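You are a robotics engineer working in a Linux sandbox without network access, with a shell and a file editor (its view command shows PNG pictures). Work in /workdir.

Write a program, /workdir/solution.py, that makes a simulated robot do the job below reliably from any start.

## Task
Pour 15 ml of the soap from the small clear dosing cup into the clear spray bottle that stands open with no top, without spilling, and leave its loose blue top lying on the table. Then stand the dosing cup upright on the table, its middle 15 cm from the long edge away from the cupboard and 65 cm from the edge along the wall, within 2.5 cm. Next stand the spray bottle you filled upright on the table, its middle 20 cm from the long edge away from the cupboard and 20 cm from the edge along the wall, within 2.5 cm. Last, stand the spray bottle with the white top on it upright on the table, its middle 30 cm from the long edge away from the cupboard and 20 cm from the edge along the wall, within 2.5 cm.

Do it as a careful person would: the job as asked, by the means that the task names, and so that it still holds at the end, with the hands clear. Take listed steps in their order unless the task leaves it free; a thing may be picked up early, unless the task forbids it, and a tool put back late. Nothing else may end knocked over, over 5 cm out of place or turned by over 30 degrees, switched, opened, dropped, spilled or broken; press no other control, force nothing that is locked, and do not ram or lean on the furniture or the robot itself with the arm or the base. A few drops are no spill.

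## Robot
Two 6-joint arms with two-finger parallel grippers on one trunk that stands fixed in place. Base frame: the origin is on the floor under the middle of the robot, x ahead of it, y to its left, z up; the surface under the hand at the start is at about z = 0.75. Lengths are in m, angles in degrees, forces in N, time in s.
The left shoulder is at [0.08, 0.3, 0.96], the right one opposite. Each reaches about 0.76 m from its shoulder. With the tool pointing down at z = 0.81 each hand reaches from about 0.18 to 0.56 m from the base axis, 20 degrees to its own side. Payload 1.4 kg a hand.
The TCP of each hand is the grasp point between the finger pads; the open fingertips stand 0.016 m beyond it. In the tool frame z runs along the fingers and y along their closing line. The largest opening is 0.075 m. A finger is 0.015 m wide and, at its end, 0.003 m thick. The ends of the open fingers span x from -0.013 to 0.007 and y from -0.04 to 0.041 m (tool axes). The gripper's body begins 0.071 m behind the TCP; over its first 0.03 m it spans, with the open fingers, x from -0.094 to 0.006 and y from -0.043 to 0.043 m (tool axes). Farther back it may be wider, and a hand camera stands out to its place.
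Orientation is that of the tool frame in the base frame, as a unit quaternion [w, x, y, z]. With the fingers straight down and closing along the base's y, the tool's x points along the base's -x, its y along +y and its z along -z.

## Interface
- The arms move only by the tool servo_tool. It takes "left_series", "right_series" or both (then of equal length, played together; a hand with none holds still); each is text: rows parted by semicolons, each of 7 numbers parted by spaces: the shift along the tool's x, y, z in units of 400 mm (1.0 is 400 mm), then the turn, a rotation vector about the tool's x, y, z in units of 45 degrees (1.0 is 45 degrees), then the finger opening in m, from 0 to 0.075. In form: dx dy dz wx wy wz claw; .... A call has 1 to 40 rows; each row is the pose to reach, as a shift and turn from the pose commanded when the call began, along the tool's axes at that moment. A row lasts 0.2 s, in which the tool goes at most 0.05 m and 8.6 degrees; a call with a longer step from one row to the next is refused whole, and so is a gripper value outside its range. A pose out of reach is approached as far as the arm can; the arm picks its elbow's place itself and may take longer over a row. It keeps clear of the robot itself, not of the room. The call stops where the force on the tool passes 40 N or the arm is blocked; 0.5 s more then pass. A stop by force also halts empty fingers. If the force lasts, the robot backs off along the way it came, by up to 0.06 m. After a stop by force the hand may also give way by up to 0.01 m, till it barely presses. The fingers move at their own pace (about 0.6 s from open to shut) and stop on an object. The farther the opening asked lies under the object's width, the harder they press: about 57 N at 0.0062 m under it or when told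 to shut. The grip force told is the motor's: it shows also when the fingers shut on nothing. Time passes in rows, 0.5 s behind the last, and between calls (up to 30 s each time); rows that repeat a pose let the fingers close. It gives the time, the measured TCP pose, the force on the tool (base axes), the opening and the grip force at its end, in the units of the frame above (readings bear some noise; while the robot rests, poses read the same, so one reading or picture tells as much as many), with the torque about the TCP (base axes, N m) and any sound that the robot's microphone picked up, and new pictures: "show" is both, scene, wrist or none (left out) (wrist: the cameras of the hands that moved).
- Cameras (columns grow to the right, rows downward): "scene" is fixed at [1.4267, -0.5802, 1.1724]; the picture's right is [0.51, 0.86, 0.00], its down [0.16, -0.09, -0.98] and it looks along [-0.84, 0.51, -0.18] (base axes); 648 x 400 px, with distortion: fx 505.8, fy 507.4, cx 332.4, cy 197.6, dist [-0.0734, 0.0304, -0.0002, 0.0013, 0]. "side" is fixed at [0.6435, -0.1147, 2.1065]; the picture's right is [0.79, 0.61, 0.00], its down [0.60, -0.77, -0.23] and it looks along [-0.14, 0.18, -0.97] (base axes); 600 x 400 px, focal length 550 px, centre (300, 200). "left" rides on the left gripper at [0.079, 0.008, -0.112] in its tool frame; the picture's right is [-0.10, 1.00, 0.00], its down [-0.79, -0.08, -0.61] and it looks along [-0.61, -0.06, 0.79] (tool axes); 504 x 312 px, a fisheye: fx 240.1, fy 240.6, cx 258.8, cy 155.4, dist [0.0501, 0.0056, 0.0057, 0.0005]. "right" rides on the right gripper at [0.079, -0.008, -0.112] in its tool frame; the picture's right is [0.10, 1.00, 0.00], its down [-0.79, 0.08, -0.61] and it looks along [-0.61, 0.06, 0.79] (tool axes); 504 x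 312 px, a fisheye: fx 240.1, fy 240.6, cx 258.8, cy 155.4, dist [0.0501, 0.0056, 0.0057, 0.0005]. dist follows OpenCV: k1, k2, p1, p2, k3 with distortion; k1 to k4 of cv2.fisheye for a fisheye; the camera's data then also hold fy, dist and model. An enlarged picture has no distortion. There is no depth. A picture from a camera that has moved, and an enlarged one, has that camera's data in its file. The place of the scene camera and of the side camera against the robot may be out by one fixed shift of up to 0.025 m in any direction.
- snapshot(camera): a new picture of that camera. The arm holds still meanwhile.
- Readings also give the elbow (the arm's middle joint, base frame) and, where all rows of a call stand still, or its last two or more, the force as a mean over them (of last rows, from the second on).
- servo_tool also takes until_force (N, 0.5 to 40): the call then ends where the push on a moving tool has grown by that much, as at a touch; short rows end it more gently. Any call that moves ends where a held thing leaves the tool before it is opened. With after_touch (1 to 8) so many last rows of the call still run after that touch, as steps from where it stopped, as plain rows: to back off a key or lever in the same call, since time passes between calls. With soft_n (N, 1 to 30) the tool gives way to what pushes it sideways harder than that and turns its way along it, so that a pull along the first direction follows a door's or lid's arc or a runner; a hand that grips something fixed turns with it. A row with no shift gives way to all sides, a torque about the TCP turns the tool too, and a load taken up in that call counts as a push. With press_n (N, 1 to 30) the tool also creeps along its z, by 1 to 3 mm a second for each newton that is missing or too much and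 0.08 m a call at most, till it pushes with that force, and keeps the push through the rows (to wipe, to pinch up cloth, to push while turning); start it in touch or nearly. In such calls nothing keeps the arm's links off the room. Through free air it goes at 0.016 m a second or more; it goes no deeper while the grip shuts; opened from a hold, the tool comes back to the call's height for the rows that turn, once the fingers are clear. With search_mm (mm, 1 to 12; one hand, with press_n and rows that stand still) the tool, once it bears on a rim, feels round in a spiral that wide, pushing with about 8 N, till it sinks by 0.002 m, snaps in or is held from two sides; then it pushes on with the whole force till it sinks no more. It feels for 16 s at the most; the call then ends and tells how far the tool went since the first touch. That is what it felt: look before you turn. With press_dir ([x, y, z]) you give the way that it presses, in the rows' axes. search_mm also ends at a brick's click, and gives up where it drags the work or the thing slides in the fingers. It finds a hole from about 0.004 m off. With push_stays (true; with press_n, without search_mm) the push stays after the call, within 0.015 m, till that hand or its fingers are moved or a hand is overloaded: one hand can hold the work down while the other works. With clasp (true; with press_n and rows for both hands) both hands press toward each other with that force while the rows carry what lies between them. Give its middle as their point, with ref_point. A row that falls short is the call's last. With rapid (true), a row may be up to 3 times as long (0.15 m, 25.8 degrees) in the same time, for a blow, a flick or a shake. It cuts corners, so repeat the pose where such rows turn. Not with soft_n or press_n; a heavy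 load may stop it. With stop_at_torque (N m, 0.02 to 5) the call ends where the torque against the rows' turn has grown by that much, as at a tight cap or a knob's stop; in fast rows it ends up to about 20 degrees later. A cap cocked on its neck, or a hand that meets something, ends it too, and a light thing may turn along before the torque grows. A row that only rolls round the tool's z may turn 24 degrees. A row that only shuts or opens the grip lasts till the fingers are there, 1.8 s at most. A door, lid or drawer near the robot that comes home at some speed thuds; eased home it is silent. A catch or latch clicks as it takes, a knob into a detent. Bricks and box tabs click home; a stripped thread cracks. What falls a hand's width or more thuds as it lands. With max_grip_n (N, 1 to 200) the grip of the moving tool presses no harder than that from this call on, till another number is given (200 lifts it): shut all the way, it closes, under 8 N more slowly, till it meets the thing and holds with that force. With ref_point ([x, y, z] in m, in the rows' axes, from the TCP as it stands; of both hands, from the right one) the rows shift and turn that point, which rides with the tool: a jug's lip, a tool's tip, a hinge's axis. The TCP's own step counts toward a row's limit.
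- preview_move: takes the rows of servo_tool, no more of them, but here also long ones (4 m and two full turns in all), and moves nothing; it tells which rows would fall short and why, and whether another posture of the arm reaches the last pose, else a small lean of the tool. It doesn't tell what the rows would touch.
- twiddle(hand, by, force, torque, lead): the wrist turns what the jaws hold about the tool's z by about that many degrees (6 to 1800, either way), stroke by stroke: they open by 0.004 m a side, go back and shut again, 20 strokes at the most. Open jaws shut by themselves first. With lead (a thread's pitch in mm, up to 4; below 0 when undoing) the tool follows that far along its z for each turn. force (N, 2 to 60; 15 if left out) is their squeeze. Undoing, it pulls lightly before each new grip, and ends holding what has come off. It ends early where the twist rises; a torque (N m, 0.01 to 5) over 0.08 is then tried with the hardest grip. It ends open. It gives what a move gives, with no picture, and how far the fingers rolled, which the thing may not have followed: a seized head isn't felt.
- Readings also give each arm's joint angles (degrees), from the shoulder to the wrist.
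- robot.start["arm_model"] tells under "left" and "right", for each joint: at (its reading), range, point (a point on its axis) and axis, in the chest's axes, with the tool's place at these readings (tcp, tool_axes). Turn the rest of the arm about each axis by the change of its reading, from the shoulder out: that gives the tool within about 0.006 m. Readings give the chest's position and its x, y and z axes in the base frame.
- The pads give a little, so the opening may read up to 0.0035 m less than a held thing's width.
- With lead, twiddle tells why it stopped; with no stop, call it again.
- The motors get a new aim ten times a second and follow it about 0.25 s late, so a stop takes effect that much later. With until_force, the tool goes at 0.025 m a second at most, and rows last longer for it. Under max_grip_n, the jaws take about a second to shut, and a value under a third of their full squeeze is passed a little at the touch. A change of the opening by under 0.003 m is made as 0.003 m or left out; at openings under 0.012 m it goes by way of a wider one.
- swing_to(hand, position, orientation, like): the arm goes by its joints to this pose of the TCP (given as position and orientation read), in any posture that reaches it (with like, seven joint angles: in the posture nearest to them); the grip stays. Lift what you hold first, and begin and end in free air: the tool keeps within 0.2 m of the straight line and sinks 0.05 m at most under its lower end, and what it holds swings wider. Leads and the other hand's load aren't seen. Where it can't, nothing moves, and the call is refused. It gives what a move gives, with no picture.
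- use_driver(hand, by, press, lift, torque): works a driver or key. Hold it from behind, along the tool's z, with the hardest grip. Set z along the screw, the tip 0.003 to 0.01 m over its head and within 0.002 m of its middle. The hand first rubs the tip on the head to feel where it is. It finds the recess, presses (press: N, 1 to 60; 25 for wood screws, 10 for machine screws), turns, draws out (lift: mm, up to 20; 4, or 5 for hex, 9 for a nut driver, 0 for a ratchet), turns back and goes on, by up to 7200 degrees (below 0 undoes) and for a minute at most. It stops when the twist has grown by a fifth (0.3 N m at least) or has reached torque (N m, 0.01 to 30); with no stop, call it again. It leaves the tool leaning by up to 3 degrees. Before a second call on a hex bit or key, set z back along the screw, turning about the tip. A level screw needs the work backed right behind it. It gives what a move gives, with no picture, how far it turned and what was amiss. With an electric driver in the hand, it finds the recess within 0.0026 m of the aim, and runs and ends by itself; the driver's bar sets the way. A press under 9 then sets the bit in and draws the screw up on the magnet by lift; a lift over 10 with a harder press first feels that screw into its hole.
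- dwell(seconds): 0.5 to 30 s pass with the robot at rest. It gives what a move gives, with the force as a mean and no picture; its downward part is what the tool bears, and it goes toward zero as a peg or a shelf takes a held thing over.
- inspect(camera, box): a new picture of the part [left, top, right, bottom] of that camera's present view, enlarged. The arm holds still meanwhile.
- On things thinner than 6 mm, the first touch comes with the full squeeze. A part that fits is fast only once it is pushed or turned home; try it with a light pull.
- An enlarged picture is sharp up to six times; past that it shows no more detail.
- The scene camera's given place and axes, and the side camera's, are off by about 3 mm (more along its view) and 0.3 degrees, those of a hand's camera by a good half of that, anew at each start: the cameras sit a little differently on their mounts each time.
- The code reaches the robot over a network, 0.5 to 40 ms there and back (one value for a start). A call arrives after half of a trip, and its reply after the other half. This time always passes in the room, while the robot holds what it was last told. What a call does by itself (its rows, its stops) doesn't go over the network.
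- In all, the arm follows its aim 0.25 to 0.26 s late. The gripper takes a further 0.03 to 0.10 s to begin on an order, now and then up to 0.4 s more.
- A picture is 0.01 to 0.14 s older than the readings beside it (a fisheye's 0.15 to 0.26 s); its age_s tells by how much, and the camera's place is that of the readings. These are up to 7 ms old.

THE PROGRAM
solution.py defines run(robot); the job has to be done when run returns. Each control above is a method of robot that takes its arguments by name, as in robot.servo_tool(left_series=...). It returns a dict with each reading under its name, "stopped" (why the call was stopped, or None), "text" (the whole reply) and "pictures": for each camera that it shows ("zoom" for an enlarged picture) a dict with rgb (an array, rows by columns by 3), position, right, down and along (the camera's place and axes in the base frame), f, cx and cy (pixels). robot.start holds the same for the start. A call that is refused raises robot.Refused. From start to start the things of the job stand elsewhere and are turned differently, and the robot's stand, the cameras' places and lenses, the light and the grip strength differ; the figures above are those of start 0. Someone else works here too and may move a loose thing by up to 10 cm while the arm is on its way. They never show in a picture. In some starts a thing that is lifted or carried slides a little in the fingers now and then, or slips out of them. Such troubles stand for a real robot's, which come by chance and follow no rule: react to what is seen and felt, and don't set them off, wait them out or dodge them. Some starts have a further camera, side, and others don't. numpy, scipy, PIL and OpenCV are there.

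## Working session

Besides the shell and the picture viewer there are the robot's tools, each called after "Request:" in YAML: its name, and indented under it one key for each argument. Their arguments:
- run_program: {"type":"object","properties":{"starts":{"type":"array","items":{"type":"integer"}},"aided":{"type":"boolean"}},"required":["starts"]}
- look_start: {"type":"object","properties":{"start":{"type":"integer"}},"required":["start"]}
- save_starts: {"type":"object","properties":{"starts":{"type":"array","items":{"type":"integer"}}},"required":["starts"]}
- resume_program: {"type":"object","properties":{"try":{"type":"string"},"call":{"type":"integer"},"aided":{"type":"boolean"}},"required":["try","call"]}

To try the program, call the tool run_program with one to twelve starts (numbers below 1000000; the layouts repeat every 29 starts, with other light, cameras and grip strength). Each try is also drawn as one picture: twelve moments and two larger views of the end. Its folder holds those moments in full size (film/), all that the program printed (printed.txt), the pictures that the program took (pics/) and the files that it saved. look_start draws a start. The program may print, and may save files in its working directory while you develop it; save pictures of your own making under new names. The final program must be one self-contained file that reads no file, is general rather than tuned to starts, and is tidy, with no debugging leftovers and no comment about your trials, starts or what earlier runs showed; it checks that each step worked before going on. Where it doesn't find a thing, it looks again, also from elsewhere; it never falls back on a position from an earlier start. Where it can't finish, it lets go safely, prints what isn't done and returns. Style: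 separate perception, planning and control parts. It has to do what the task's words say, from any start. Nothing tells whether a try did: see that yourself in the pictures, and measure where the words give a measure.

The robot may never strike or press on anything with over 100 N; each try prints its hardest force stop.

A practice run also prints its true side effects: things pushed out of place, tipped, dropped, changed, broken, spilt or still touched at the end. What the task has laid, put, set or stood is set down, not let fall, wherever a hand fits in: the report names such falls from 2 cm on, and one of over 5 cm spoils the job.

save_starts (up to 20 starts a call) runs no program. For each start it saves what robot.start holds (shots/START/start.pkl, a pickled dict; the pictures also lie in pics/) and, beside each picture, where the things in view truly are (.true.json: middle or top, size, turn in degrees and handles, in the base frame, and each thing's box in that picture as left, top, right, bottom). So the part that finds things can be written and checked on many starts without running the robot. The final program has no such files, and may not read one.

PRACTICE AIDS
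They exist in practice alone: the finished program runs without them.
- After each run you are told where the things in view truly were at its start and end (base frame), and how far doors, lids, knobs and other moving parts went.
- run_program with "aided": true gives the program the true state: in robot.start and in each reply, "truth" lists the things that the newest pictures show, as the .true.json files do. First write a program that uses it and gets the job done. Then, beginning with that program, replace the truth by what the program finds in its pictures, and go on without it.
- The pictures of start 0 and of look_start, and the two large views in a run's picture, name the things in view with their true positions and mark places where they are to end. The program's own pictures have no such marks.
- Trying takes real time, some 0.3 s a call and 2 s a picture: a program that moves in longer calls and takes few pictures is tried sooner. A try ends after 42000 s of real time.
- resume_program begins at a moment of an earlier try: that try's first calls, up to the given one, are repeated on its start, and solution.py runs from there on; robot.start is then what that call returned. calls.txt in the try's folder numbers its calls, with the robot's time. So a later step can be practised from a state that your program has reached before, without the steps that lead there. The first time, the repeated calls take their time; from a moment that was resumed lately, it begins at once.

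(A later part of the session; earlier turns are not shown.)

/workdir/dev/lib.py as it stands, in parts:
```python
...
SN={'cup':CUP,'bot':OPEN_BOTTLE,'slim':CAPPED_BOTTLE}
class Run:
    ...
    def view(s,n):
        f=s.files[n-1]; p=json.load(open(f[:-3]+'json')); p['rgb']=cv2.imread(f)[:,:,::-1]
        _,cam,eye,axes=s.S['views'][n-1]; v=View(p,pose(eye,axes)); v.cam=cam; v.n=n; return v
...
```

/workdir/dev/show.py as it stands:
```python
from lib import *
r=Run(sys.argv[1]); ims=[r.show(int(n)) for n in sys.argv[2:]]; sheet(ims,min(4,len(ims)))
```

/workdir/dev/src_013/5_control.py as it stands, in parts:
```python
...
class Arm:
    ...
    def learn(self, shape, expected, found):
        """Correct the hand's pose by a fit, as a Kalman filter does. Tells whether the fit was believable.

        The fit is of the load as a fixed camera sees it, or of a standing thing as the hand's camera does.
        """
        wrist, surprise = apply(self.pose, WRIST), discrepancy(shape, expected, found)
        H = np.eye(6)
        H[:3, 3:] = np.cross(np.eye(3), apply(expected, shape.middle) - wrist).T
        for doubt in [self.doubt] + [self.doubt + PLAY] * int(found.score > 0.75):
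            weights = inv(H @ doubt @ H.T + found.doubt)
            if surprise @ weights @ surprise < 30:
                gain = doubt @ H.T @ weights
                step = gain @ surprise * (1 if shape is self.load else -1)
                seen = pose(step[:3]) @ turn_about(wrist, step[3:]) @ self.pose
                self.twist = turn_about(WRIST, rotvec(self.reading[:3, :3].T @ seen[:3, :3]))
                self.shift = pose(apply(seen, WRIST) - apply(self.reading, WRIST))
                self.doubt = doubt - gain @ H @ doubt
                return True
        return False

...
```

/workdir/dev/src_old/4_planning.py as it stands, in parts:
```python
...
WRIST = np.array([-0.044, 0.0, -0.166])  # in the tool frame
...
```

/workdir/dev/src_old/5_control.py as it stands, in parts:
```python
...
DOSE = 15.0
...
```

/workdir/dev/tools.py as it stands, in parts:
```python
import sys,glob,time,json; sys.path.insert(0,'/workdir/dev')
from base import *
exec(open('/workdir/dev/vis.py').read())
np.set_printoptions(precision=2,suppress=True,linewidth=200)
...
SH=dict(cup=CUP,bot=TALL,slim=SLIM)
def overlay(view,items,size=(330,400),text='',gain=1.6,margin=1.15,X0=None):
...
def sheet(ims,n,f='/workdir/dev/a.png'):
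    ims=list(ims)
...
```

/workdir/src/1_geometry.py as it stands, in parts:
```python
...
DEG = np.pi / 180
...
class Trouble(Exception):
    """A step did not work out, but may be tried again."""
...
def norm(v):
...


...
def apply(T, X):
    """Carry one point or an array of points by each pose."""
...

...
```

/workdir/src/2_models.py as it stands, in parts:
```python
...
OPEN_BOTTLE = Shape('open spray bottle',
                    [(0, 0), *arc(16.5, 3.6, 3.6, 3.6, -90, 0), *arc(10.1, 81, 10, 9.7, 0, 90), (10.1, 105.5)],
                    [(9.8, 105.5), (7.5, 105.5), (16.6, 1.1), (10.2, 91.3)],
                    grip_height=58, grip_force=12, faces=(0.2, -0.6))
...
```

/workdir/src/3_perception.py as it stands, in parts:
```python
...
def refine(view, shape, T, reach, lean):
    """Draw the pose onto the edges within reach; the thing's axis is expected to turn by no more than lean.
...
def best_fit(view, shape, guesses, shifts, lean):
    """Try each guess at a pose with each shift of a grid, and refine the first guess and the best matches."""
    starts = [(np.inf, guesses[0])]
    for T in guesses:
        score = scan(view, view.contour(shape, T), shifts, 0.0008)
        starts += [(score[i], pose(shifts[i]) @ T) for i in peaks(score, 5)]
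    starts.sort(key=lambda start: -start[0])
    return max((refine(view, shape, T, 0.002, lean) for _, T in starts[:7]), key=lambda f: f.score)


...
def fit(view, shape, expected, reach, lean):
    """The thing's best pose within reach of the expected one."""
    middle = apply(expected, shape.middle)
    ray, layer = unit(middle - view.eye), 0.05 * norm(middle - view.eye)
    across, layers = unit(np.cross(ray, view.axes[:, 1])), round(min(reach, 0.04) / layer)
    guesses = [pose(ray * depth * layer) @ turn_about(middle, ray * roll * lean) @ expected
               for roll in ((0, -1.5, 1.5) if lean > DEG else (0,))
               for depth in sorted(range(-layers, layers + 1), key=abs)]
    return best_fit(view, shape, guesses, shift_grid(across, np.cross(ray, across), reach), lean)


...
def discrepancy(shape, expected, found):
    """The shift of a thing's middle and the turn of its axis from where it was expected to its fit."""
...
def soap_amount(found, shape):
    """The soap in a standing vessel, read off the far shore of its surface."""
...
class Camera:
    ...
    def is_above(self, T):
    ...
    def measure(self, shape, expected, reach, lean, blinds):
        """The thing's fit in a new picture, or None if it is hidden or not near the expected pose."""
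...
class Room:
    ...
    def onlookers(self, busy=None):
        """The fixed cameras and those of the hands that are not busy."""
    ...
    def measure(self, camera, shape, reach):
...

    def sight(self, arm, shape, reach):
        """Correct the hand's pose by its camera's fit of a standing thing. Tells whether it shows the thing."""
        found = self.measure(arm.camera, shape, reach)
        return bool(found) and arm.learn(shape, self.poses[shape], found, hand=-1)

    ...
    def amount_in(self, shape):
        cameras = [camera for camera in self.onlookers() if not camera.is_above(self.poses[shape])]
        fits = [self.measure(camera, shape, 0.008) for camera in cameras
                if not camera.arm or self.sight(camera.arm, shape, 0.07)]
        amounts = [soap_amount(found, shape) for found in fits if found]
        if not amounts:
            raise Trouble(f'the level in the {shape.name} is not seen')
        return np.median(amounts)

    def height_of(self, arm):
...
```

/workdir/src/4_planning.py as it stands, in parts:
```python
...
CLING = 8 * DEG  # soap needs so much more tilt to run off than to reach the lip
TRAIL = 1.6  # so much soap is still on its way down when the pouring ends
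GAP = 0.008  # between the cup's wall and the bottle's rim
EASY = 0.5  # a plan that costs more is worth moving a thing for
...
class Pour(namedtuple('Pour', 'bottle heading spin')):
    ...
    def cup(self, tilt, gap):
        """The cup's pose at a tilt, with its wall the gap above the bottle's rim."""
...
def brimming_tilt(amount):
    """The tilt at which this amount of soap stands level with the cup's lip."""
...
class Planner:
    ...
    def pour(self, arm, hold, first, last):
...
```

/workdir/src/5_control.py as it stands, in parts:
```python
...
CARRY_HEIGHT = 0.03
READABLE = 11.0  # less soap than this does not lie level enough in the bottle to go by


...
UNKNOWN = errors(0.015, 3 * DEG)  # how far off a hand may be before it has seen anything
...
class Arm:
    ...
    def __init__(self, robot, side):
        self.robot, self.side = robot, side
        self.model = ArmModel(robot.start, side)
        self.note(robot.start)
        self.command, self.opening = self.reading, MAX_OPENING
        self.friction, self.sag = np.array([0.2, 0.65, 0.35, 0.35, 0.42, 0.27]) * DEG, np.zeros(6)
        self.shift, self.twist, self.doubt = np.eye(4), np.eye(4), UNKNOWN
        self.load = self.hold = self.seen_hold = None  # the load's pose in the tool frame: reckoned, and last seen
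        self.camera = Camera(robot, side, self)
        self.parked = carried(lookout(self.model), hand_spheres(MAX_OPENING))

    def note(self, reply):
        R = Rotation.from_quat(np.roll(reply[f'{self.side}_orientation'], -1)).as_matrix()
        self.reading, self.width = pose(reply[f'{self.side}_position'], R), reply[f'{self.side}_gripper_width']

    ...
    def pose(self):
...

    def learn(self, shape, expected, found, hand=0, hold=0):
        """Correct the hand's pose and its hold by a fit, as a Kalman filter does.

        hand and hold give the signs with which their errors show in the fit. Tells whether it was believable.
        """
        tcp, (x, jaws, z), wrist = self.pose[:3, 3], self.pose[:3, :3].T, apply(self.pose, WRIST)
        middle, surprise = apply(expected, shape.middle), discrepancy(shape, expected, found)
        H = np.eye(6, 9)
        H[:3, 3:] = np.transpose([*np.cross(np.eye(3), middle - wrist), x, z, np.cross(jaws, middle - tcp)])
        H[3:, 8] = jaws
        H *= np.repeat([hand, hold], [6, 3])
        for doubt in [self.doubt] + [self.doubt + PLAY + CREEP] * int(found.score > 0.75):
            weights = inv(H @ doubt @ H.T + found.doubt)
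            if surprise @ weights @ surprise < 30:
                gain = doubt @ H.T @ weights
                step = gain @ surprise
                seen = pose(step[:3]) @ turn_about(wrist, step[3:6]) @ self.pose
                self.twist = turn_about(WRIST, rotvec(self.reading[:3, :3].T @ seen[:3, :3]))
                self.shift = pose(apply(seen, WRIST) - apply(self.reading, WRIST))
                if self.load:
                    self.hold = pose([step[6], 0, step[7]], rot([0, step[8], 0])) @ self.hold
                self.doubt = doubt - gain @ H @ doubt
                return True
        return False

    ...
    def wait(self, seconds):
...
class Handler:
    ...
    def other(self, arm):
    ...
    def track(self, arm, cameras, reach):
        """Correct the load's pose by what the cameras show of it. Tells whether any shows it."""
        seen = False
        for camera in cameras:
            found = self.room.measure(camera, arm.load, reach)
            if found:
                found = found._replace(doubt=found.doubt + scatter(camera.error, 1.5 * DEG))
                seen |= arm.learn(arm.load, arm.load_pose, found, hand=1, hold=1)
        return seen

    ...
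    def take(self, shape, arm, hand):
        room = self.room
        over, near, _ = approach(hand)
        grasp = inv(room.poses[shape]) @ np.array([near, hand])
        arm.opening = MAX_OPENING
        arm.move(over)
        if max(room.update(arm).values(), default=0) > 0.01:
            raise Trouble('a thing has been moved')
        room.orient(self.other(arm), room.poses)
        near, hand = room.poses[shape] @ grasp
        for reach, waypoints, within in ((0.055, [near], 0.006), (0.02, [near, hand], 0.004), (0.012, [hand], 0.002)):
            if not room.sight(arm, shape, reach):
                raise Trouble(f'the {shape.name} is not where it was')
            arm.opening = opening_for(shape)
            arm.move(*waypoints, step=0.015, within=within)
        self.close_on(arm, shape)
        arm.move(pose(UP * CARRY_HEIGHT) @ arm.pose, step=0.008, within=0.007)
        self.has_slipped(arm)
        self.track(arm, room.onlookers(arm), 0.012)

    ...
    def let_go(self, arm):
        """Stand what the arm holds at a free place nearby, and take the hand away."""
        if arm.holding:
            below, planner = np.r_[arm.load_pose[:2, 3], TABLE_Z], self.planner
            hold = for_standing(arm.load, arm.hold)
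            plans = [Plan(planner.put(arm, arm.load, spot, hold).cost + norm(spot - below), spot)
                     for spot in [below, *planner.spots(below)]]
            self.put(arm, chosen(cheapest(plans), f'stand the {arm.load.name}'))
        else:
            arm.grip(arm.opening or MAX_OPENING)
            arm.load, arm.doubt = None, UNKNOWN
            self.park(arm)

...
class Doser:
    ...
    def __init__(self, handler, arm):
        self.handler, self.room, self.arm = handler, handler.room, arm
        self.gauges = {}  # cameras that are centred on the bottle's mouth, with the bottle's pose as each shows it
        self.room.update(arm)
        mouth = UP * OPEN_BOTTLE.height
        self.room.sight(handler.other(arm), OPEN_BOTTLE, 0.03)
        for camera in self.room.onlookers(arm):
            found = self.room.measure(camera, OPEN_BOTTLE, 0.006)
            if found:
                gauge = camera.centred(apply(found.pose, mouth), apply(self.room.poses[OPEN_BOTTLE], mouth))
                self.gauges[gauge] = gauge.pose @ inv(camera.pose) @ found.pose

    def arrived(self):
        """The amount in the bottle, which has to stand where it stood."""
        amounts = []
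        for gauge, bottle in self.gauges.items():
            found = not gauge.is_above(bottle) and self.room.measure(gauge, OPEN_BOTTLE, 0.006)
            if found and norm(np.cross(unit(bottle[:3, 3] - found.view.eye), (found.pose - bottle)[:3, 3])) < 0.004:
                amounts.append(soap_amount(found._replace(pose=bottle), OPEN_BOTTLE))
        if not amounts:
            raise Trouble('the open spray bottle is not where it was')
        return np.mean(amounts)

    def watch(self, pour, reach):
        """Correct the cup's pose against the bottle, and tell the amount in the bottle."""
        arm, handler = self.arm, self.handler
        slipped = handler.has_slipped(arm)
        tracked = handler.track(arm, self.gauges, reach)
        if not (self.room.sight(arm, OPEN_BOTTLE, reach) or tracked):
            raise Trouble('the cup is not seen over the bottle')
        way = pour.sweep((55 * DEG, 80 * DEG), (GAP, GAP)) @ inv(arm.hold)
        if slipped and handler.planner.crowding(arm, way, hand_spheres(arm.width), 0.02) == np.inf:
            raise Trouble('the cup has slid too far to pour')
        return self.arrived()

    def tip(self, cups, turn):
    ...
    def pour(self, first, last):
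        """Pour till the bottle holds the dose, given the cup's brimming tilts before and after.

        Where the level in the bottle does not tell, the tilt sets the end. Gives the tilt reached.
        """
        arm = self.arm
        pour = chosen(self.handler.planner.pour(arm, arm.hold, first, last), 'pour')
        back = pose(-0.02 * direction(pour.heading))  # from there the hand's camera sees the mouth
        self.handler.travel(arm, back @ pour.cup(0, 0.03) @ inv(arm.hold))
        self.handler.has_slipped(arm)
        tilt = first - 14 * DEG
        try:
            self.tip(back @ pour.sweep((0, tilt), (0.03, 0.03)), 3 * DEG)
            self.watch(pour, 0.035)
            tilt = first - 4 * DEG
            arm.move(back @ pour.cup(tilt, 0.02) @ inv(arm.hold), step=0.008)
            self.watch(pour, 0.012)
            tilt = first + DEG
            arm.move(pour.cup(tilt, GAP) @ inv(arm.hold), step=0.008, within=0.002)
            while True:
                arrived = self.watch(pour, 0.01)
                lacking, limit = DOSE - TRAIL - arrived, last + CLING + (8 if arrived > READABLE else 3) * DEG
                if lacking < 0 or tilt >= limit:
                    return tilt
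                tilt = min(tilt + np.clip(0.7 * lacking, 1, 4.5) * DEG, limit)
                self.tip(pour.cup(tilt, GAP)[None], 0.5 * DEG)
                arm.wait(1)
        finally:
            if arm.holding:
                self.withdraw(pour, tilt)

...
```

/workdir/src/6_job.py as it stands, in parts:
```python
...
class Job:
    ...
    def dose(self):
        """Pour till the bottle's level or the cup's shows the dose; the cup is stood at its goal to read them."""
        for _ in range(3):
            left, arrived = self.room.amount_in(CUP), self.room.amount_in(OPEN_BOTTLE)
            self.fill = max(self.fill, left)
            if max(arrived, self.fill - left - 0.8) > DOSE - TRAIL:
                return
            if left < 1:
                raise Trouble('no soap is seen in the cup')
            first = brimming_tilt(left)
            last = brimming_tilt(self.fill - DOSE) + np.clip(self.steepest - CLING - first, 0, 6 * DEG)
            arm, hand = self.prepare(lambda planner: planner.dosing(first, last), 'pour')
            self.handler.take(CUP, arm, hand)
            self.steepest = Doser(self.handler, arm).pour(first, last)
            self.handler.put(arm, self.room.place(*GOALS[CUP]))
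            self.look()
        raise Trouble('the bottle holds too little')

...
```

```bash
cd /workdir && sed -n 332,365p runs/021_start20/trace.txt | cut -c1-175; sed -n 376,420p runs/021_start20/trace.txt | grep -v "scene\|side" | cut -c1-175; sed -n 515,560p runs/021_start20/trace.txt | cut -c1-175; cd dev; python3 show.py '021*t20' 194 198 199 200 201 256 313 314
```

```text
 197.3 TAKE slim
 201.9   move left 17 to [547. 145. 920.] miss [-0.3  0.7 -0.4] q [17. 37. 74. 33. 89.  3.] F [-6.  2. -2.] w 75.0
 201.9    #183 scene slim 0.85 vis 1.00 [ 0.7 -3.   1.4] [-0.  -0.1  0. ] tilt 0.1
 201.9    #184 scene cup  1.00 vis 1.00 [-0.4  0.6 -0.5] [-0. -0.  0.] tilt 0.0
 201.9    #185 scene bot  0.73 vis 0.77 [ 1.2 -3.9  1.5] [ 0.  -0.1  0. ] tilt 0.1
 201.9 update slim [633.  119.8] vs truth [-17.   -0.2   0. ] tilt 0.0/0 cup [ 520.5 -195.6] vs truth [-17.5  -1.6   0. ] tilt 0.0/0 bot [570.1 246.8] vs truth [-16.9  -0.2   
 201.9    #188 right cup  0.99 vis 1.00 [ 0.5  0.2 -0.2] [-0.4 -0.1  0. ] tilt 0.4
 201.9   learn True [ 0. -0. -0.] shift [-33.  -7.   4.] twist [ 0.3 -4.8 -1. ]
 201.9    #189 right slim 0.71 vis 1.00 [-1.  -0.8  0.6] [-0.2  0.3  0. ] tilt 0.4
 201.9   learn True [-0.   0.2  0.1] shift [-34.  -7.   5.] twist [ 0.3 -4.8 -1. ]
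 201.9    #190 right bot  0.76 vis 1.00 [ 0.8  3.4 -0.9] [ 1.  -0.4  0. ] tilt 1.1
 201.9   learn True [-0.4  0.5 -0.1] shift [-34.  -6.   4.] twist [ 0.5 -4.8 -1. ]
 201.9    #191 left  slim 0.79 vis 1.00 [-3.4 -2.7  0.1] [-1.1 -0.3  0. ] tilt 1.2
 201.9   learn True [2.1 1.5 0.6] shift [-21.  -5.   0.] twist [-2.2  0.7  3.4]
 207.0   move left 9 to [589. 132. 848.] miss [ 0.   0.2 -0.2] q [17. 44. 84.  7. 88.  4.] F [-3.  1.  3.] w 60.0
 207.0    #192 left  slim 0.73 vis 1.00 [0.7 2.8 3.3] [ 0.2 -0.3  0. ] tilt 0.4
 207.0   learn True [-0.7 -2.6 -2.8] shift [-21.  -7.  -2.] twist [-2.1  1.1  3.1]
 209.5   move left 8 to [633. 120. 802.] miss [0.6 1.9 1.1] q [16. 58. 68.  8. 89.  3.] F [-7.  2.  1.] w 60.0
 209.5    #193 left  slim 0.77 vis 0.82 [ 0.2  3.5 -1. ] [0.1 0.1 0. ] tilt 0.2
 209.5   learn True [-0.3 -3.5  0.9] shift [-21. -14.  -1.] twist [-4.   1.2  1.1]
 210.5   move left 1 to [633. 120. 802.] miss [ 1.7 -0.6  1.8] q [16. 58. 68.  7. 86.  1.] F [ 6. -2. -1.] w 60.0
 211.2   move left 1 to [633. 120. 802.] miss [ 0.8 -0.7  1. ] q [16. 58. 68.  7. 86.  1.] F [ 0. -1. -0.] w 60.0
 216.3   move left 6 to [632. 119. 832.] miss [-3.   0.8 -9.5] q [16. 56. 67. 13. 86.  1.] F [ 1. -1. -3.] w 31.5
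 217.3   move left 2 to [632. 119. 832.] miss [-2.4  0.4 -8.2] q [16. 56. 66. 13. 85.  1.] F [ 5. -2. -2.] w 31.5
 218.2   move left 2 to [632. 119. 832.] miss [-2.3  0.4 -7.7] q [16. 56. 66. 13. 86.  1.] F [ 8. -3. -3.] w 31.5
 219.1   move left 2 to [632. 119. 832.] miss [-2.1 -0.5 -6.7] q [16. 56. 67. 12. 86.  1.] F [ 3. -0. -2.] w 31.5
 219.1    #195 HELD  slim 0.81 vis 0.59 [ 1.2 -0.4  0.4] [-0.2 -0.   0. ] tilt 1.2
 219.1    #196 scene slim 0.82 vis 0.42 [-5.8 20.  -9.7] [ 1.1 -2.3 -0. ] tilt 1.9
 219.1   learn True [-0.2  0.1 -0.3] shift [-23. -14.  -1.] twist [-4.   0.8  1.2] vs truth [-17.4  -1.7   1. ] tilt 0.4/1 hold [-0.7  1.4 50.7] 46.0
 219.1    #197 right slim 0.87 vis 0.41 [13.6 15.9 -6.2] [-0.9  0.6 -0. ] tilt 0.9
 219.1   learn True [ 0.   0.2 -0. ] shift [-23. -14.  -1.] twist [-4.   0.8  1.2] vs truth [-17.4  -1.5   0.9] tilt 0.4/1 hold [-0.6  1.4 50.7] 45.9
 219.1 PUT
 219.1    #198 HELD  slim 0.81 vis 0.60 [ 1.2 -0.4  0.4] [-0.2 -0.   0. ] tilt 0.8
 219.1  plan stand the spray bottle with the white top 0.35
 228.4 SURVEY
 228.4 LET_GO
 229.7 PARK
 230.7   move right 2 to [ 314. -246.  960.] miss [-0.8 -0.2 -3.1] q [  3. -25. 140.  24.  71. -19.] F [-3. -1. -4.] w 74.5
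 230.7 LET_GO
 230.7  plan stand the spray bottle with the white top 0.18
 230.7 PUT
 230.7    #202 HELD  slim 0.83 vis 0.59 [-0.4  0.2  0.1] [ 0.3 -0.1  0. ] tilt 1.8
 230.7  plan stand the spray bottle with the white top 0.05
 230.7  plan carry the spray bottle with the white top 0.48
 236.2   move left 21 to [630. 123. 826.] miss [-2.1  0.3 -3.6] q [16. 56. 68. 10. 85.  1.] F [ 5. -0.  1.] w 31.5
 236.2    #203 HELD  slim 0.82 vis 0.59 [ 0.9 -0.4  0.5] [ 0.1 -0.  -0. ] tilt 0.6
 236.2   learn True [ 0.3 -3.1 -8.5] shift [-21. -13.  -0.] twist [-4.3  1.1  1.6] vs truth [-17.   -0.1   2.8] tilt 1.8/2 hold [-0.5  1.4 49.1] 44.2
 236.2    #205 right slim 0.86 vis 0.42 [ 13.4  16.7 -11.6] [-1.5 -0.1  0. ] tilt 2.2
 236.2   learn True [-0.2  1.3 -0.6] shift [-21. -12.  -1.] twist [-4.4  1.2  1.5] vs truth [-17.2   1.2   2. ] tilt 1.6/2 hold [-0.4  1.4 49.4] 44.5
 237.9   move left 2 to [629. 123. 806.] miss [-2.6  1.  -3.7] q [15. 56. 71.  6. 85.  1.] F [4. 0. 0.] w 31.5
 238.7   move left 1 to [629. 123. 806.] miss [-0.3  0.8 -1.8] q [15. 56. 71.  6. 85.  1.] F [-10.   2.   0.] w 31.5
 238.7    #206 HELD  slim 0.80 vis 0.60 [ 0.7 -0.3 -0.6] [ 0.2 -0.1  0. ] tilt 0.2
 238.7   height 2.2 [0.754, 0.844] 1
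 240.3   move left 3 to [629. 124. 800.] miss [ 0.5 -0.   1.2] q [15. 57. 71.  5. 85.  1.] F [-1.  0.  2.] w 31.5
 240.3   height -1.4 [0.75, 0.841] 0
 241.6   move left 3 to [629. 124. 796.] miss [ 1.8 -1.   4.6] q [15. 57. 72.  4. 85.  1.] F [-2. -0.  2.] w 31.5
 241.6   height -1.4 [0.75, 0.841] 0
 243.4 PARK
 250.1   move left 31 to [314. 246. 960.] miss [-0.1 -0.4  2.4] q [ -2. -30. 142.  24.  62. -21.] F [ 2. -1.  0.] w 59.5
 250.1 update cup [ 520.5 -195.6] vs truth [-17.5  -1.6   0. ] tilt 0.0/0 bot [570.  246.9] vs truth [-17.   -0.1   0. ] tilt 0.0/0 slim [631.5 119.3] vs truth [-17.5   0.3   
 250.1  plan move the spray bottle with the white top 0.42
 250.1 TAKE slim
 331.3    #302 left  slim 0.77 vis 1.00 [0.1 2.2 0.7] [0.8 0.5 0. ] tilt 0.9
 331.3   learn True [ 0.  -1.3 -1.4] shift [-21. -12.   0.] twist [-3.8  1.   1.3]
 336.4   move left 9 to [584. 132. 848.] miss [-0.2  2.2 -1.6] q [16. 43. 86.  6. 86.  1.] F [-0. -0.  1.] w 60.0
 336.4    #303 left  slim 0.77 vis 1.00 [0.5 0.9 1.1] [0.2 0.2 0. ] tilt 0.3
 336.4   learn True [-0.4 -0.9 -1. ] shift [-21. -13.  -1.] twist [-3.8  1.   1.2]
 338.9   move left 8 to [628. 120. 802.] miss [ 0.1 -1.1  1.7] q [16. 57. 70.  7. 86.  1.] F [-7.  2.  1.] w 60.0
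 338.9    #304 left  slim 0.74 vis 0.82 [ 0.1 -0.6  0.2] [0.  0.1 0. ] tilt 0.1
 338.9   learn True [-0.   0.6 -0.1] shift [-21. -11.  -1.] twist [-3.4  1.   1.5]
 339.9   move left 1 to [628. 120. 802.] miss [-0.6 -0.3  0.8] q [16. 57. 70.  7. 86.  2.] F [-9.  3. -0.] w 60.0
 344.8   move left 6 to [628. 118. 833.] miss [-1.2  0.6 -3.6] q [16. 55. 67. 12. 87.  2.] F [ 8. -2. -4.] w 31.2
 344.8    #306 HELD  slim 0.80 vis 0.61 [ 0.7 -0.3  0.7] [-0.3  0.   0. ] tilt 0.8
 344.8    #307 scene slim 0.82 vis 0.68 [-1.5  3.9 -2.6] [ 0.6 -0.3 -0. ] tilt 1.0
 344.8   learn True [-0.2  0.  -0.2] shift [-22. -11.  -1.] twist [-3.5  0.9  1.5] vs truth [-17.   -1.6   1.5] tilt 0.5/1 hold [-0.7  1.3 52.5] 45.1
 344.8    #308 right slim 0.87 vis 0.41 [14.1 16.3 -7.1] [-1.4 -0.1  0. ] tilt 1.3
 344.8   learn True [-0.   0.1 -0. ] shift [-22. -11.  -2.] twist [-3.5  0.8  1.5] vs truth [-16.9  -1.5   1.4] tilt 0.2/1 hold [-0.7  1.3 52.5] 45.4
 344.8 PUT
 344.8    #309 HELD  slim 0.81 vis 0.61 [ 0.7 -0.2  0.7] [-0.2 -0.   0. ] tilt 0.6
 344.8  plan stand the spray bottle with the white top 0.35
 344.8  plan carry the spray bottle with the white top 0.27
 350.0   move left 18 to [669. 253. 833.] miss [-0.8  0.6 -2.3] q [ 1. 61. 55. 20. 76. -9.] F [ 4. -0.  2.] w 31.2
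 350.0    #310 HELD  slim 0.75 vis 0.66 [ 1.2 -0.7 -3.3] [-0.3 -0.   0. ] tilt 0.5
 350.0    #311 scene slim 0.83 vis 0.51 [ -3.3  15.2 -10.7] [-0.6 -1.  -0. ] tilt 0.9
 350.0   learn True [-0.6 -0.8 -2.8] shift [-22. -12.  -4.] twist [-3.4  0.9  1.5] vs truth [-17.3   2.8   0.6] tilt 0.5/1 hold [-0.8  1.3 53.9] 46.2
 350.0    #312 right slim 0.71 vis 0.61 [ 8.3  5.1 -2. ] [-0.3  0.9 -0. ] tilt 0.6
 350.0   learn True [ 0.2 -0.7  0.1] shift [-22. -12.  -4.] twist [-3.3  0.9  1.5] vs truth [-17.    2.1   0.8] tilt 0.3/1 hold [-0.9  1.3 53.9] 46.0
 352.1   move left 4 to [668. 253. 811.] miss [-3.7 -0.9 -6.3] q [ 1. 63. 56. 18. 77. -9.] F [-8.  0.  1.] w 31.2
 353.1   move left 2 to [668. 253. 811.] miss [-3.  -0.5 -2.7] q [ 1. 63. 56. 19. 76. -9.] F [-8.  0. -2.] w 31.2
 353.8   move left 1 to [668. 253. 811.] miss [ 1.  -1.8  1. ] q [ 1. 63. 55. 18. 77. -9.] F [ 3.  1. -2.] w 31.2
 353.8    #313 HELD  slim 0.74 vis 0.70 [-0.2 -0.1 -3.5] [-0.2 -0.   0. ] tilt 0.7
 353.8   learn True [0.  0.  0.2] shift [-22. -12.  -4.] twist [-3.3  0.9  1.5] vs truth [-17.1   1.3  -2.1] tilt 0.2/1 hold [-0.7  1.3 57.1] 45.9
 353.8 SLIPPED
 353.8    #314 scene slim 0.90 vis 0.46 [-3.4 20.7 -6.6] [ 0.5 -0.3  0. ] tilt 0.6
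 353.8   learn True [0.  0.6 0.3] shift [-22. -12.  -4.] twist [-3.4  0.9  1.6] vs truth [-17.2   2.   -1.5] tilt 0.5/1 hold [-0.5  1.3 56.8] 46.2
 353.8    #315 right slim 0.78 vis 0.46 [10.7 12.2 -2.7] [-1.8 -0.6 -0. ] tilt 2.1
 353.8   learn True [ 0.1 -0.2  0.2] shift [-22. -12.  -3.] twist [-3.4  0.8  1.5] vs truth [-17.    1.7  -1.2] tilt 1.1/1 hold [-0.5  1.3 56.8] 46.7
 355.2   move left 1 to [669. 253. 814.] miss [-1.4  0.3 -1. ] q [ 1. 63. 54. 21. 77. -9.] F [-3. -0.  1.] w 31.2
 355.2    #316 HELD  slim 0.71 vis 0.70 [-0.  -0.1 -0. ] [-0.2  0.   0. ] tilt 1.9
 355.2    #317 scene slim 0.92 vis 0.45 [-3.2 19.5 -6.1] [-0.1  0.3  0. ] tilt 0.5
 355.2   height 7.5 [0.757, 0.848] 1
 356.8   move left 3 to [667. 254. 808.] miss [-1.5 -0.3 -1.7] q [ 1. 64. 54. 20. 77. -9.] F [-1.  0.  2.] w 31.2
 356.8    #318 scene slim 0.83 vis 0.49 [-2.  14.7 -4.7] [ 0.4  0.3 -0. ] tilt 1.1
 356.8   height 0.6 [0.751, 0.842] 1
 358.1   move left 3 to [666. 253. 801.] miss [ 2.1 -0.2  3.6] q [ 1. 64. 55. 19. 77. -9.] F [-1.  0.  2.] w 31.2
 358.1    #319 scene slim 0.87 vis 0.45 [-3.  20.6 -6.7] [-0.2  0.3  0. ] tilt 0.2
 358.1   height -0.7 [0.75, 0.841] 0
 359.9 PARKTraceback (most recent call last):
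  File "/workdir/dev/show.py", line 2, in <module>
    r=Run(sys.argv[1]); ims=[r.show(int(n)) for n in sys.argv[2:]]; sheet(ims,min(4,len(ims)))
                             ~~~~~~^^^^^^^^
  File "/workdir/dev/lib.py", line 27, in show
    F=s.fits(n); return overlay(s.view(n),[(SN[f[2]],f[6]) for f in F],size,'#%d '%n+' '.join('%s %.2f'%(f[2],f[7]) for f in F),**k)
                        ~~~~~~~^^^^^^^^^^^^^^^^^^^^^^^^^^^^^^^^^^^^^^^^^^^^^^^^^^^^^^^^^^^^^^^^^^^^^^^^^^^^^^^^^^^^^^^^^^^^^^^^^^^^^
  File "<string>", line 2, in overlay
    return _nx.concatenate(arrs, 0, dtype=dtype, casting=casting)
           ~~~~~~~~~~~~~~~^^^^^^^^^^^^^^^^^^^^^^^^^^^^^^^^^^^^^^^
ValueError: need at least one array to concatenate
```

View /workdir/dev/a.png

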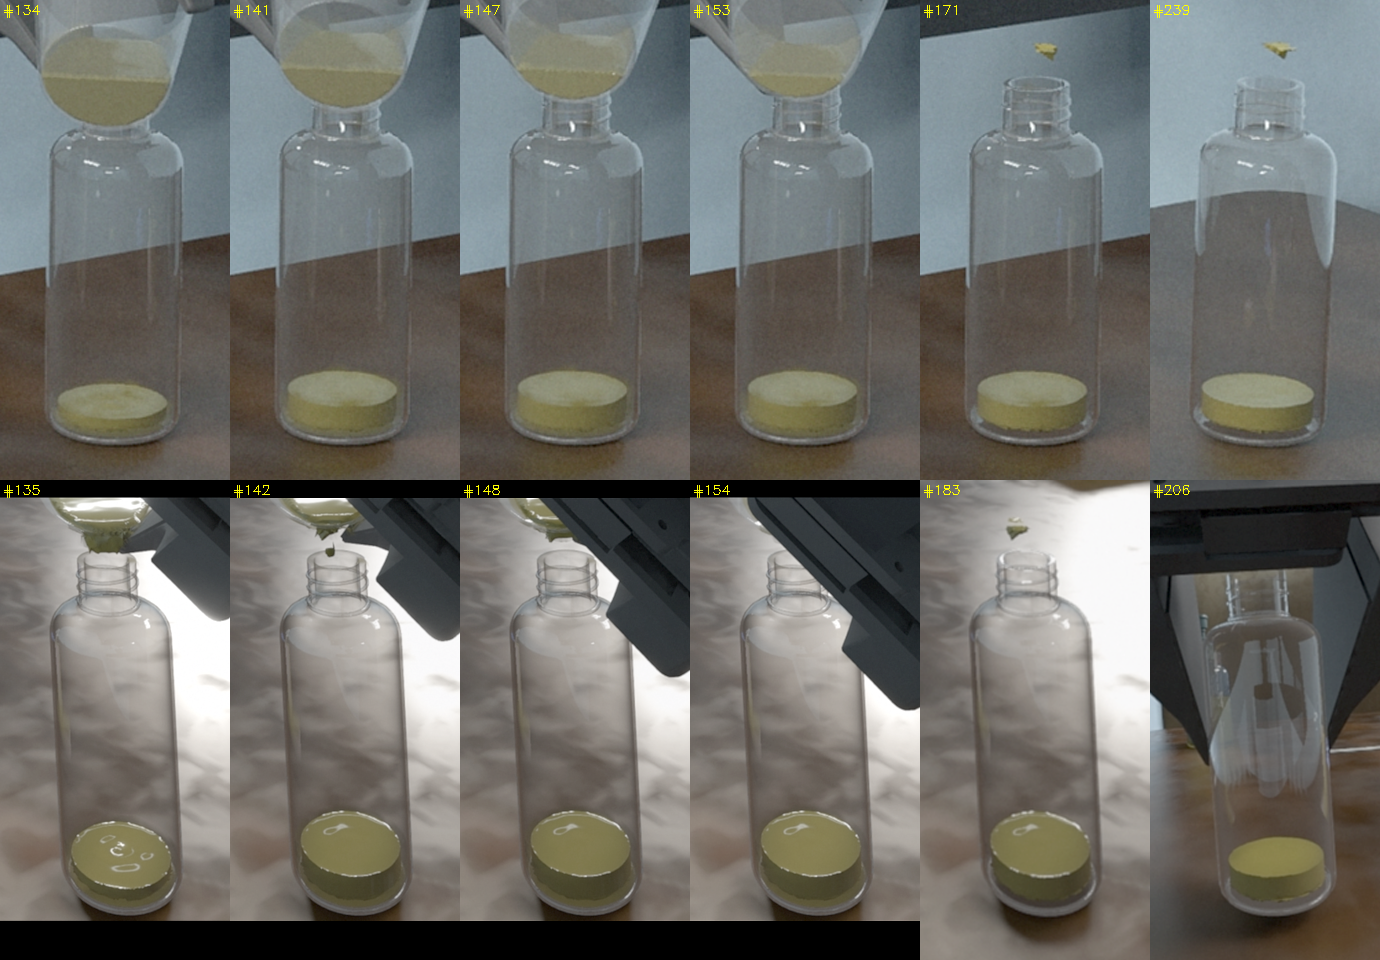

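```bash
cd /workdir/dev; python3 show.py '021*t20' 196 199 200 201 256 310 313 314
```

```text
(no output)
```

View /workdir/dev/a.png

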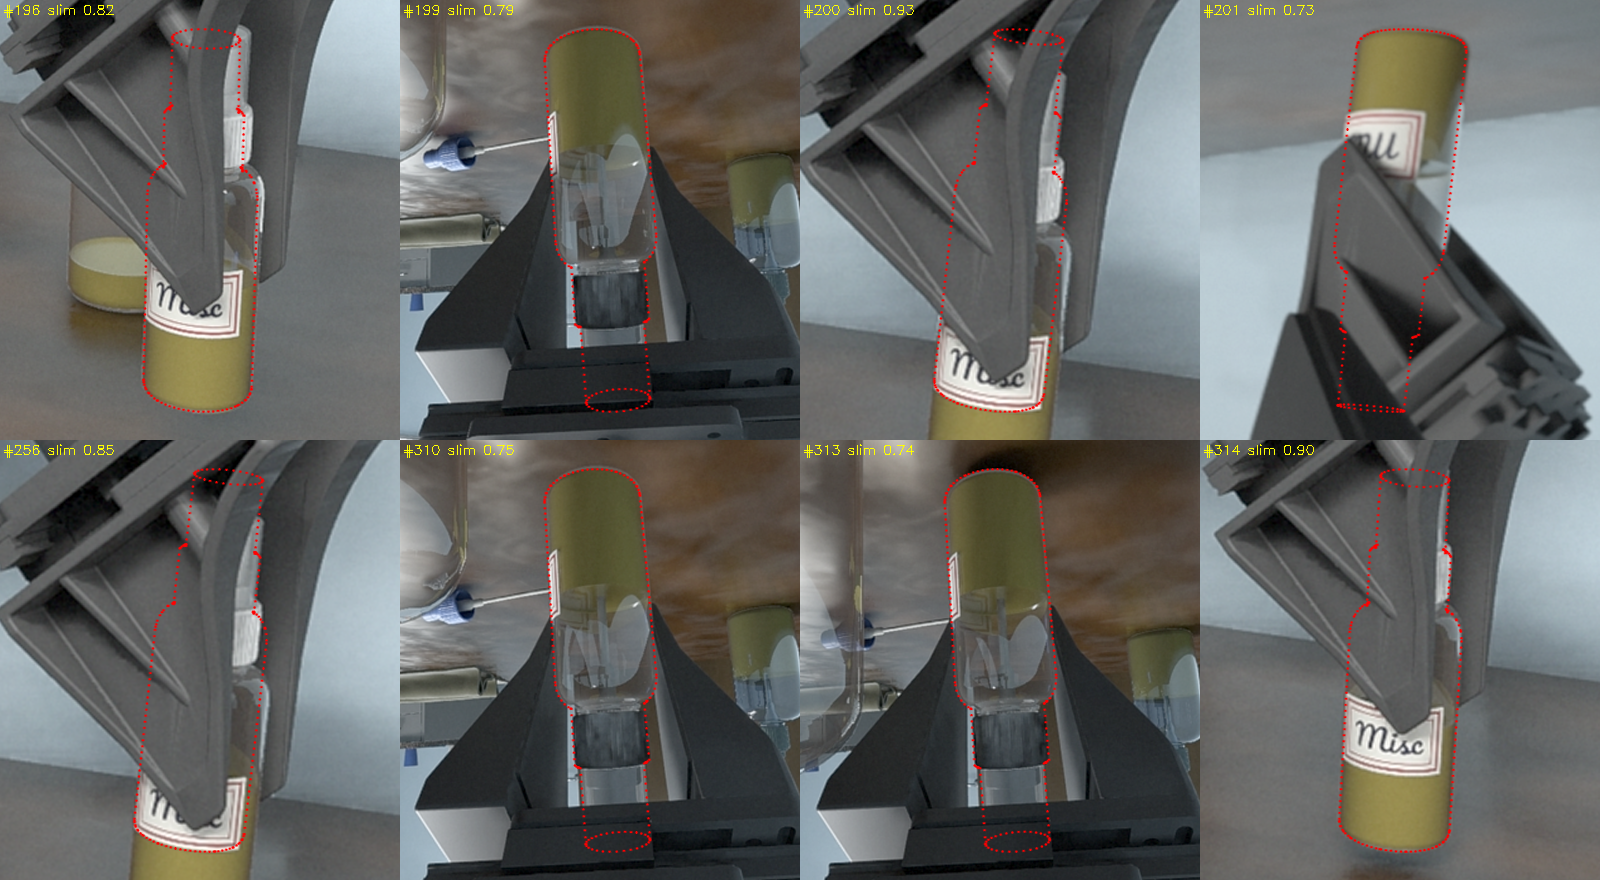

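```bash
cd /workdir && mkdir -p dev/src_021 && cp src/* dev/src_021/ && python3 - <<'E'
import re
def sub(f,a,b,n=1):
    s=open(f).read(); assert s.count(a)>=1,(f,a); 
    if n==1: assert s.count(a)==1,(f,a,s.count(a))
    open(f,'w').write(s.replace(a,b))
P,C,J,L='src/3_perception.py','src/5_control.py','src/6_job.py','src/4_planning.py'
sub(P,'''    """Try each guess at a pose with each shift of a grid, and refine the first guess and the best matches."""
''','''    """Try each guess at a pose with each shift of a grid, and refine the first guess and the best matches.

    The farther a fit lies from the first guess, the better it has to be.
    """
''')
sub(P,'''    return max((refine(view, shape, T, 0.002, lean) for _, T in starts[:7]), key=lambda f: f.score)
''','''    fits = [refine(view, shape, T, 0.002, lean) for _, T in starts[:7]]
    return max(fits, key=lambda f: f.score - (norm(f.pose[:3, 3] - guesses[0][:3, 3]) / 0.2) ** 2)
''')
sub(P,'round(min(reach, 0.04) / layer)','int(min(reach, 0.04) / layer)')
sub(P,'''    def sight(self, arm, shape, reach):
        """Correct the hand's pose by its camera's fit of a standing thing. Tells whether it shows the thing."""
        found = self.measure(arm.camera, shape, reach)
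''','''    def locate(self, camera, shape):
        """The fit of a standing thing about its known place, or None."""
        slack = camera.arm.slack(apply(self.poses[shape], shape.middle)) if camera.arm else 0
        return self.measure(camera, shape, 0.01 + slack)

    def sight(self, arm, shape):
        """Correct the hand's pose by its camera's fit of a standing thing. Tells whether it shows the thing."""
        found = self.locate(arm.camera, shape)
''')
sub(P,'''        seen = False
        for shape in sorted(shapes, key=lambda shape: norm(self.poses[shape][:3, 3] - arm.pose[:3, 3])):
            seen |= self.sight(arm, shape, 0.03 if seen else 0.07)
        return seen
''','''        nearest_first = sorted(shapes, key=lambda shape: norm(self.poses[shape][:3, 3] - arm.pose[:3, 3]))
        return any([self.sight(arm, shape) for shape in nearest_first])
''')
sub(P,'''        cameras = [camera for camera in self.onlookers() if not camera.is_above(self.poses[shape])]
        fits = [self.measure(camera, shape, 0.008) for camera in cameras
                if not camera.arm or self.sight(camera.arm, shape, 0.07)]
        amounts = [soap_amount(found, shape) for found in fits if found]
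        if not amounts:
            raise Trouble(f'the level in the {shape.name} is not seen')
        return np.median(amounts)
''','''        """The soap in a standing vessel, by the cameras that show it best from the side."""
        cameras = [camera for camera in self.onlookers() if not camera.is_above(self.poses[shape])]
        fits = [found for camera in cameras if (found := self.locate(camera, shape))]
        if not fits:
            raise Trouble(f'the level in the {shape.name} is not seen')
        best = max(found.score for found in fits)
        return np.median([soap_amount(found, shape) for found in fits if found.score > best - 0.08])
''')
sub(C,'''    def learn(self, shape, expected, found, hand=0, hold=0):''','''    def leverage(self, point):
        """How the errors of the hand and of its hold shift and turn a thing at the point."""
        tcp, (x, jaws, z), wrist = self.pose[:3, 3], self.pose[:3, :3].T, apply(self.pose, WRIST)
        H = np.eye(6, 9)
        H[:3, 3:] = np.transpose([*np.cross(np.eye(3), point - wrist), x, z, np.cross(jaws, point - tcp)])
        H[3:, 8] = jaws
        return H

    def slack(self, point):
        """How far from its place a thing at the point may show to the hand's camera."""
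        H = self.leverage(point)[:3, :6]
        return 2 * np.sqrt(np.linalg.eigvalsh(H @ self.doubt[:6, :6] @ H.T)[-1])

    def learn(self, shape, expected, found, hand=0, hold=0):''')
sub(C,'''        tcp, (x, jaws, z), wrist = self.pose[:3, 3], self.pose[:3, :3].T, apply(self.pose, WRIST)
        middle, surprise = apply(expected, shape.middle), discrepancy(shape, expected, found)
        H = np.eye(6, 9)
        H[:3, 3:] = np.transpose([*np.cross(np.eye(3), middle - wrist), x, z, np.cross(jaws, middle - tcp)])
        H[3:, 8] = jaws
        H *= np.repeat([hand, hold], [6, 3])
''','''        wrist, surprise = apply(self.pose, WRIST), discrepancy(shape, expected, found)
        H = self.leverage(apply(expected, shape.middle)) * np.repeat([hand, hold], [6, 3])
''')
sub(C,'''        self.shift, self.twist, self.doubt = np.eye(4), np.eye(4), UNKNOWN
        self.load = self.hold = self.seen_hold = None  # the load's pose in the tool frame: reckoned, and last seen
''','''        self.forget()
''')
sub(C,'''    def note(self, reply):''','''    def forget(self):
        """Start afresh, with an empty hand that is taken to be where it is read."""
        self.shift, self.twist, self.doubt = np.eye(4), np.eye(4), UNKNOWN
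        self.load = self.hold = self.seen_hold = None  # the load's pose in the tool frame: reckoned, and last seen

    def note(self, reply):''')
sub(C,'''            arm.load, arm.doubt = None, UNKNOWN
''','''            arm.forget()
''')
sub(C,'''        for reach, waypoints, within in ((0.055, [near], 0.006), (0.02, [near, hand], 0.004), (0.012, [hand], 0.002)):
            if not room.sight(arm, shape, reach):''','''        for waypoints, within in (([near], 0.006), ([near, hand], 0.004), ([hand], 0.002)):
            if not room.sight(arm, shape):''')
sub(C,"self.room.sight(handler.other(arm), OPEN_BOTTLE, 0.03)","self.room.sight(handler.other(arm), OPEN_BOTTLE)")
sub(C,"self.room.sight(arm, OPEN_BOTTLE, reach)","self.room.sight(arm, OPEN_BOTTLE)")
sub(C,"READABLE = 11.0  # less soap than this does not lie level enough in the bottle to go by\n","")
sub(C,'''        """Pour till the bottle holds the dose, given the cup's brimming tilts before and after.

        Where the level in the bottle does not tell, the tilt sets the end. Gives the tilt reached.
''','''        """Pour the dose, given the cup's brimming tilts before and after. Gives the tilt reached.

        The level in the bottle shows late, so it may end the pouring sooner but never prolongs it.
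''')
sub(C,'''            while True:
                arrived = self.watch(pour, 0.01)
                lacking, limit = DOSE - TRAIL - arrived, last + CLING + (8 if arrived > READABLE else 3) * DEG
                if lacking < 0 or tilt >= limit:
                    return tilt
                tilt = min(tilt + np.clip(0.7 * lacking, 1, 4.5) * DEG, limit)
                self.tip(pour.cup(tilt, GAP)[None], 0.5 * DEG)
                arm.wait(1)
''','''            while self.watch(pour, 0.01) < DOSE - 0.5 and tilt < last + CLING:
                tilt += min(last + CLING - tilt + 0.01 * DEG, 4.5 * DEG)
                self.tip(pour.cup(tilt, GAP)[None], 0.5 * DEG)
                arm.wait(1)
            return tilt
''')
sub(C,"        return np.mean(amounts)\n","        return min(amounts)\n")
sub(L,"TRAIL = 1.6  # so much soap is still on its way down when the pouring ends\n","")
sub(J,"if max(arrived, self.fill - left - 0.8) > DOSE - TRAIL:","if max(arrived + 0.6, self.fill - left) > DOSE - 1:")
E
cd dev; cat > t.py <<'E'
from lib import *
print([round(brimming_tilt(a)/DEG,1) for a in (21.3,6.3,5.7)])
import multiprocessing as mp
def one(d):
    r=Run(d.split('/')[-1]); out=[]
    for f in r.S['fits']:
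        if f[4]>=0.03:
            v=r.view(f[0]); v.eye,v.axes,v.blinds=f[8],f[9],f[10]
            F=fit(v,SN[f[2]],f[3],f[4],f[5]); d0=norm(f[6][:3,3]-f[3][:3,3]); d1=norm(F.pose[:3,3]-f[3][:3,3])
            if norm(F.pose[:3,3]-f[6][:3,3])>0.015 or d1>0.045: out.append('#%d%s %s %.0f(%.2f)->%.0f(%.2f)'%(f[0],f[1][:2],f[2],d0*1e3,f[7],d1*1e3,F.score))
    return d.split('start')[1]+' '+'; '.join(out)
with mp.Pool(5) as p: print(*p.map(one,sorted(glob.glob('/workdir/runs/021*'))),sep='\n')
E
nproc; time python3 t.py
```

```text
2
[np.float64(53.4), np.float64(69.8), np.float64(70.6)]
0 #96si cup 29(0.78)->13(0.75)
1 #29le cup 99(0.77)->37(0.59)
14 #27ri cup 46(0.95)->46(0.95); #29le cup 49(0.73)->48(0.73); #137sc bot 76(0.81)->5(0.66); #139ri bot 6(0.76)->23(0.80)
2 #75le cup 95(0.93)->2(0.88); #190ri bot 21(0.76)->6(0.74)
20 #31ri cup 49(0.94)->49(0.94); #67le cup 58(0.89)->56(0.91); #200sc slim 122(0.93)->19(0.84); #256sc slim 103(0.85)->5(0.80)
21 #34le bot 68(0.80)->2(0.71); #44le cup 91(0.82)->46(0.73); #72le cup 46(0.83)->46(0.83); #87le cup 87(0.83)->12(0.82)
247 #29le cup 49(0.62)->12(0.58)
3 #33le cup 69(0.80)->69(0.80); #124le cup 55(0.79)->25(0.77); #157sc bot 51(0.60)->19(0.47)
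5 #30le cup 118(0.82)->26(0.77); #35le bot 54(0.57)->54(0.57); #41le slim 78(0.68)->51(0.58); #42le bot 60(0.60)->60(0.60); #43le cup 71(0.83)->71(0.83); #54le bot 68(0.67)->68(0.67); #69le slim 47(0.46)->47(0.46); #70le bot 93(0.76)->91(0.76); #71le cup 49(0.83)->49(0.83); #83le bot 78(0.62)->26(0.49); #89sc cup 46(0.79)->26(0.78); #132le cup 65(0.80)->63(0.81); #144le cup 60(0.57)->39(0.51); #148le bot 53(0.54)->36(0.51); #156le bot 66(0.37)->66(0.37); #193le bot 67(0.41)->67(0.41); #230le bot 66(0.41)->66(0.41); #266le bot 68(0.42)->68(0.42); #302le bot 67(0.41)->67(0.41); #338le bot 67(0.41)->67(0.41)
9 #28ri cup 46(0.95)->46(0.95); #30le cup 47(0.58)->47(0.58); #131le cup 76(0.57)->8(0.56)
real	2m17.986s
user	3m53.945s
sys	0m19.945s
```

```bash
cd /workdir/dev; cat > t.py <<'E'
from lib import *
ims=[]
for s,n in (('1',29),('21',44),('21',87),('3',33),('9',30),('14',139),('247',29),('14',29)):
    r=Run('021*t'+s); f=r.fits(n)[0]
    v=r.view(f[0]); v.eye,v.axes,v.blinds=f[8],f[9],f[10]
    F=fit(v,SN[f[2]],f[3],f[4],f[5])
    ims.append(overlay(v,[(SN[f[2]],F.pose)],(380,420),'%s #%d %.2f'%(s,n,F.score),margin=1.7))
sheet(ims,4)
E
python3 t.py
```

```text
(no output)
```

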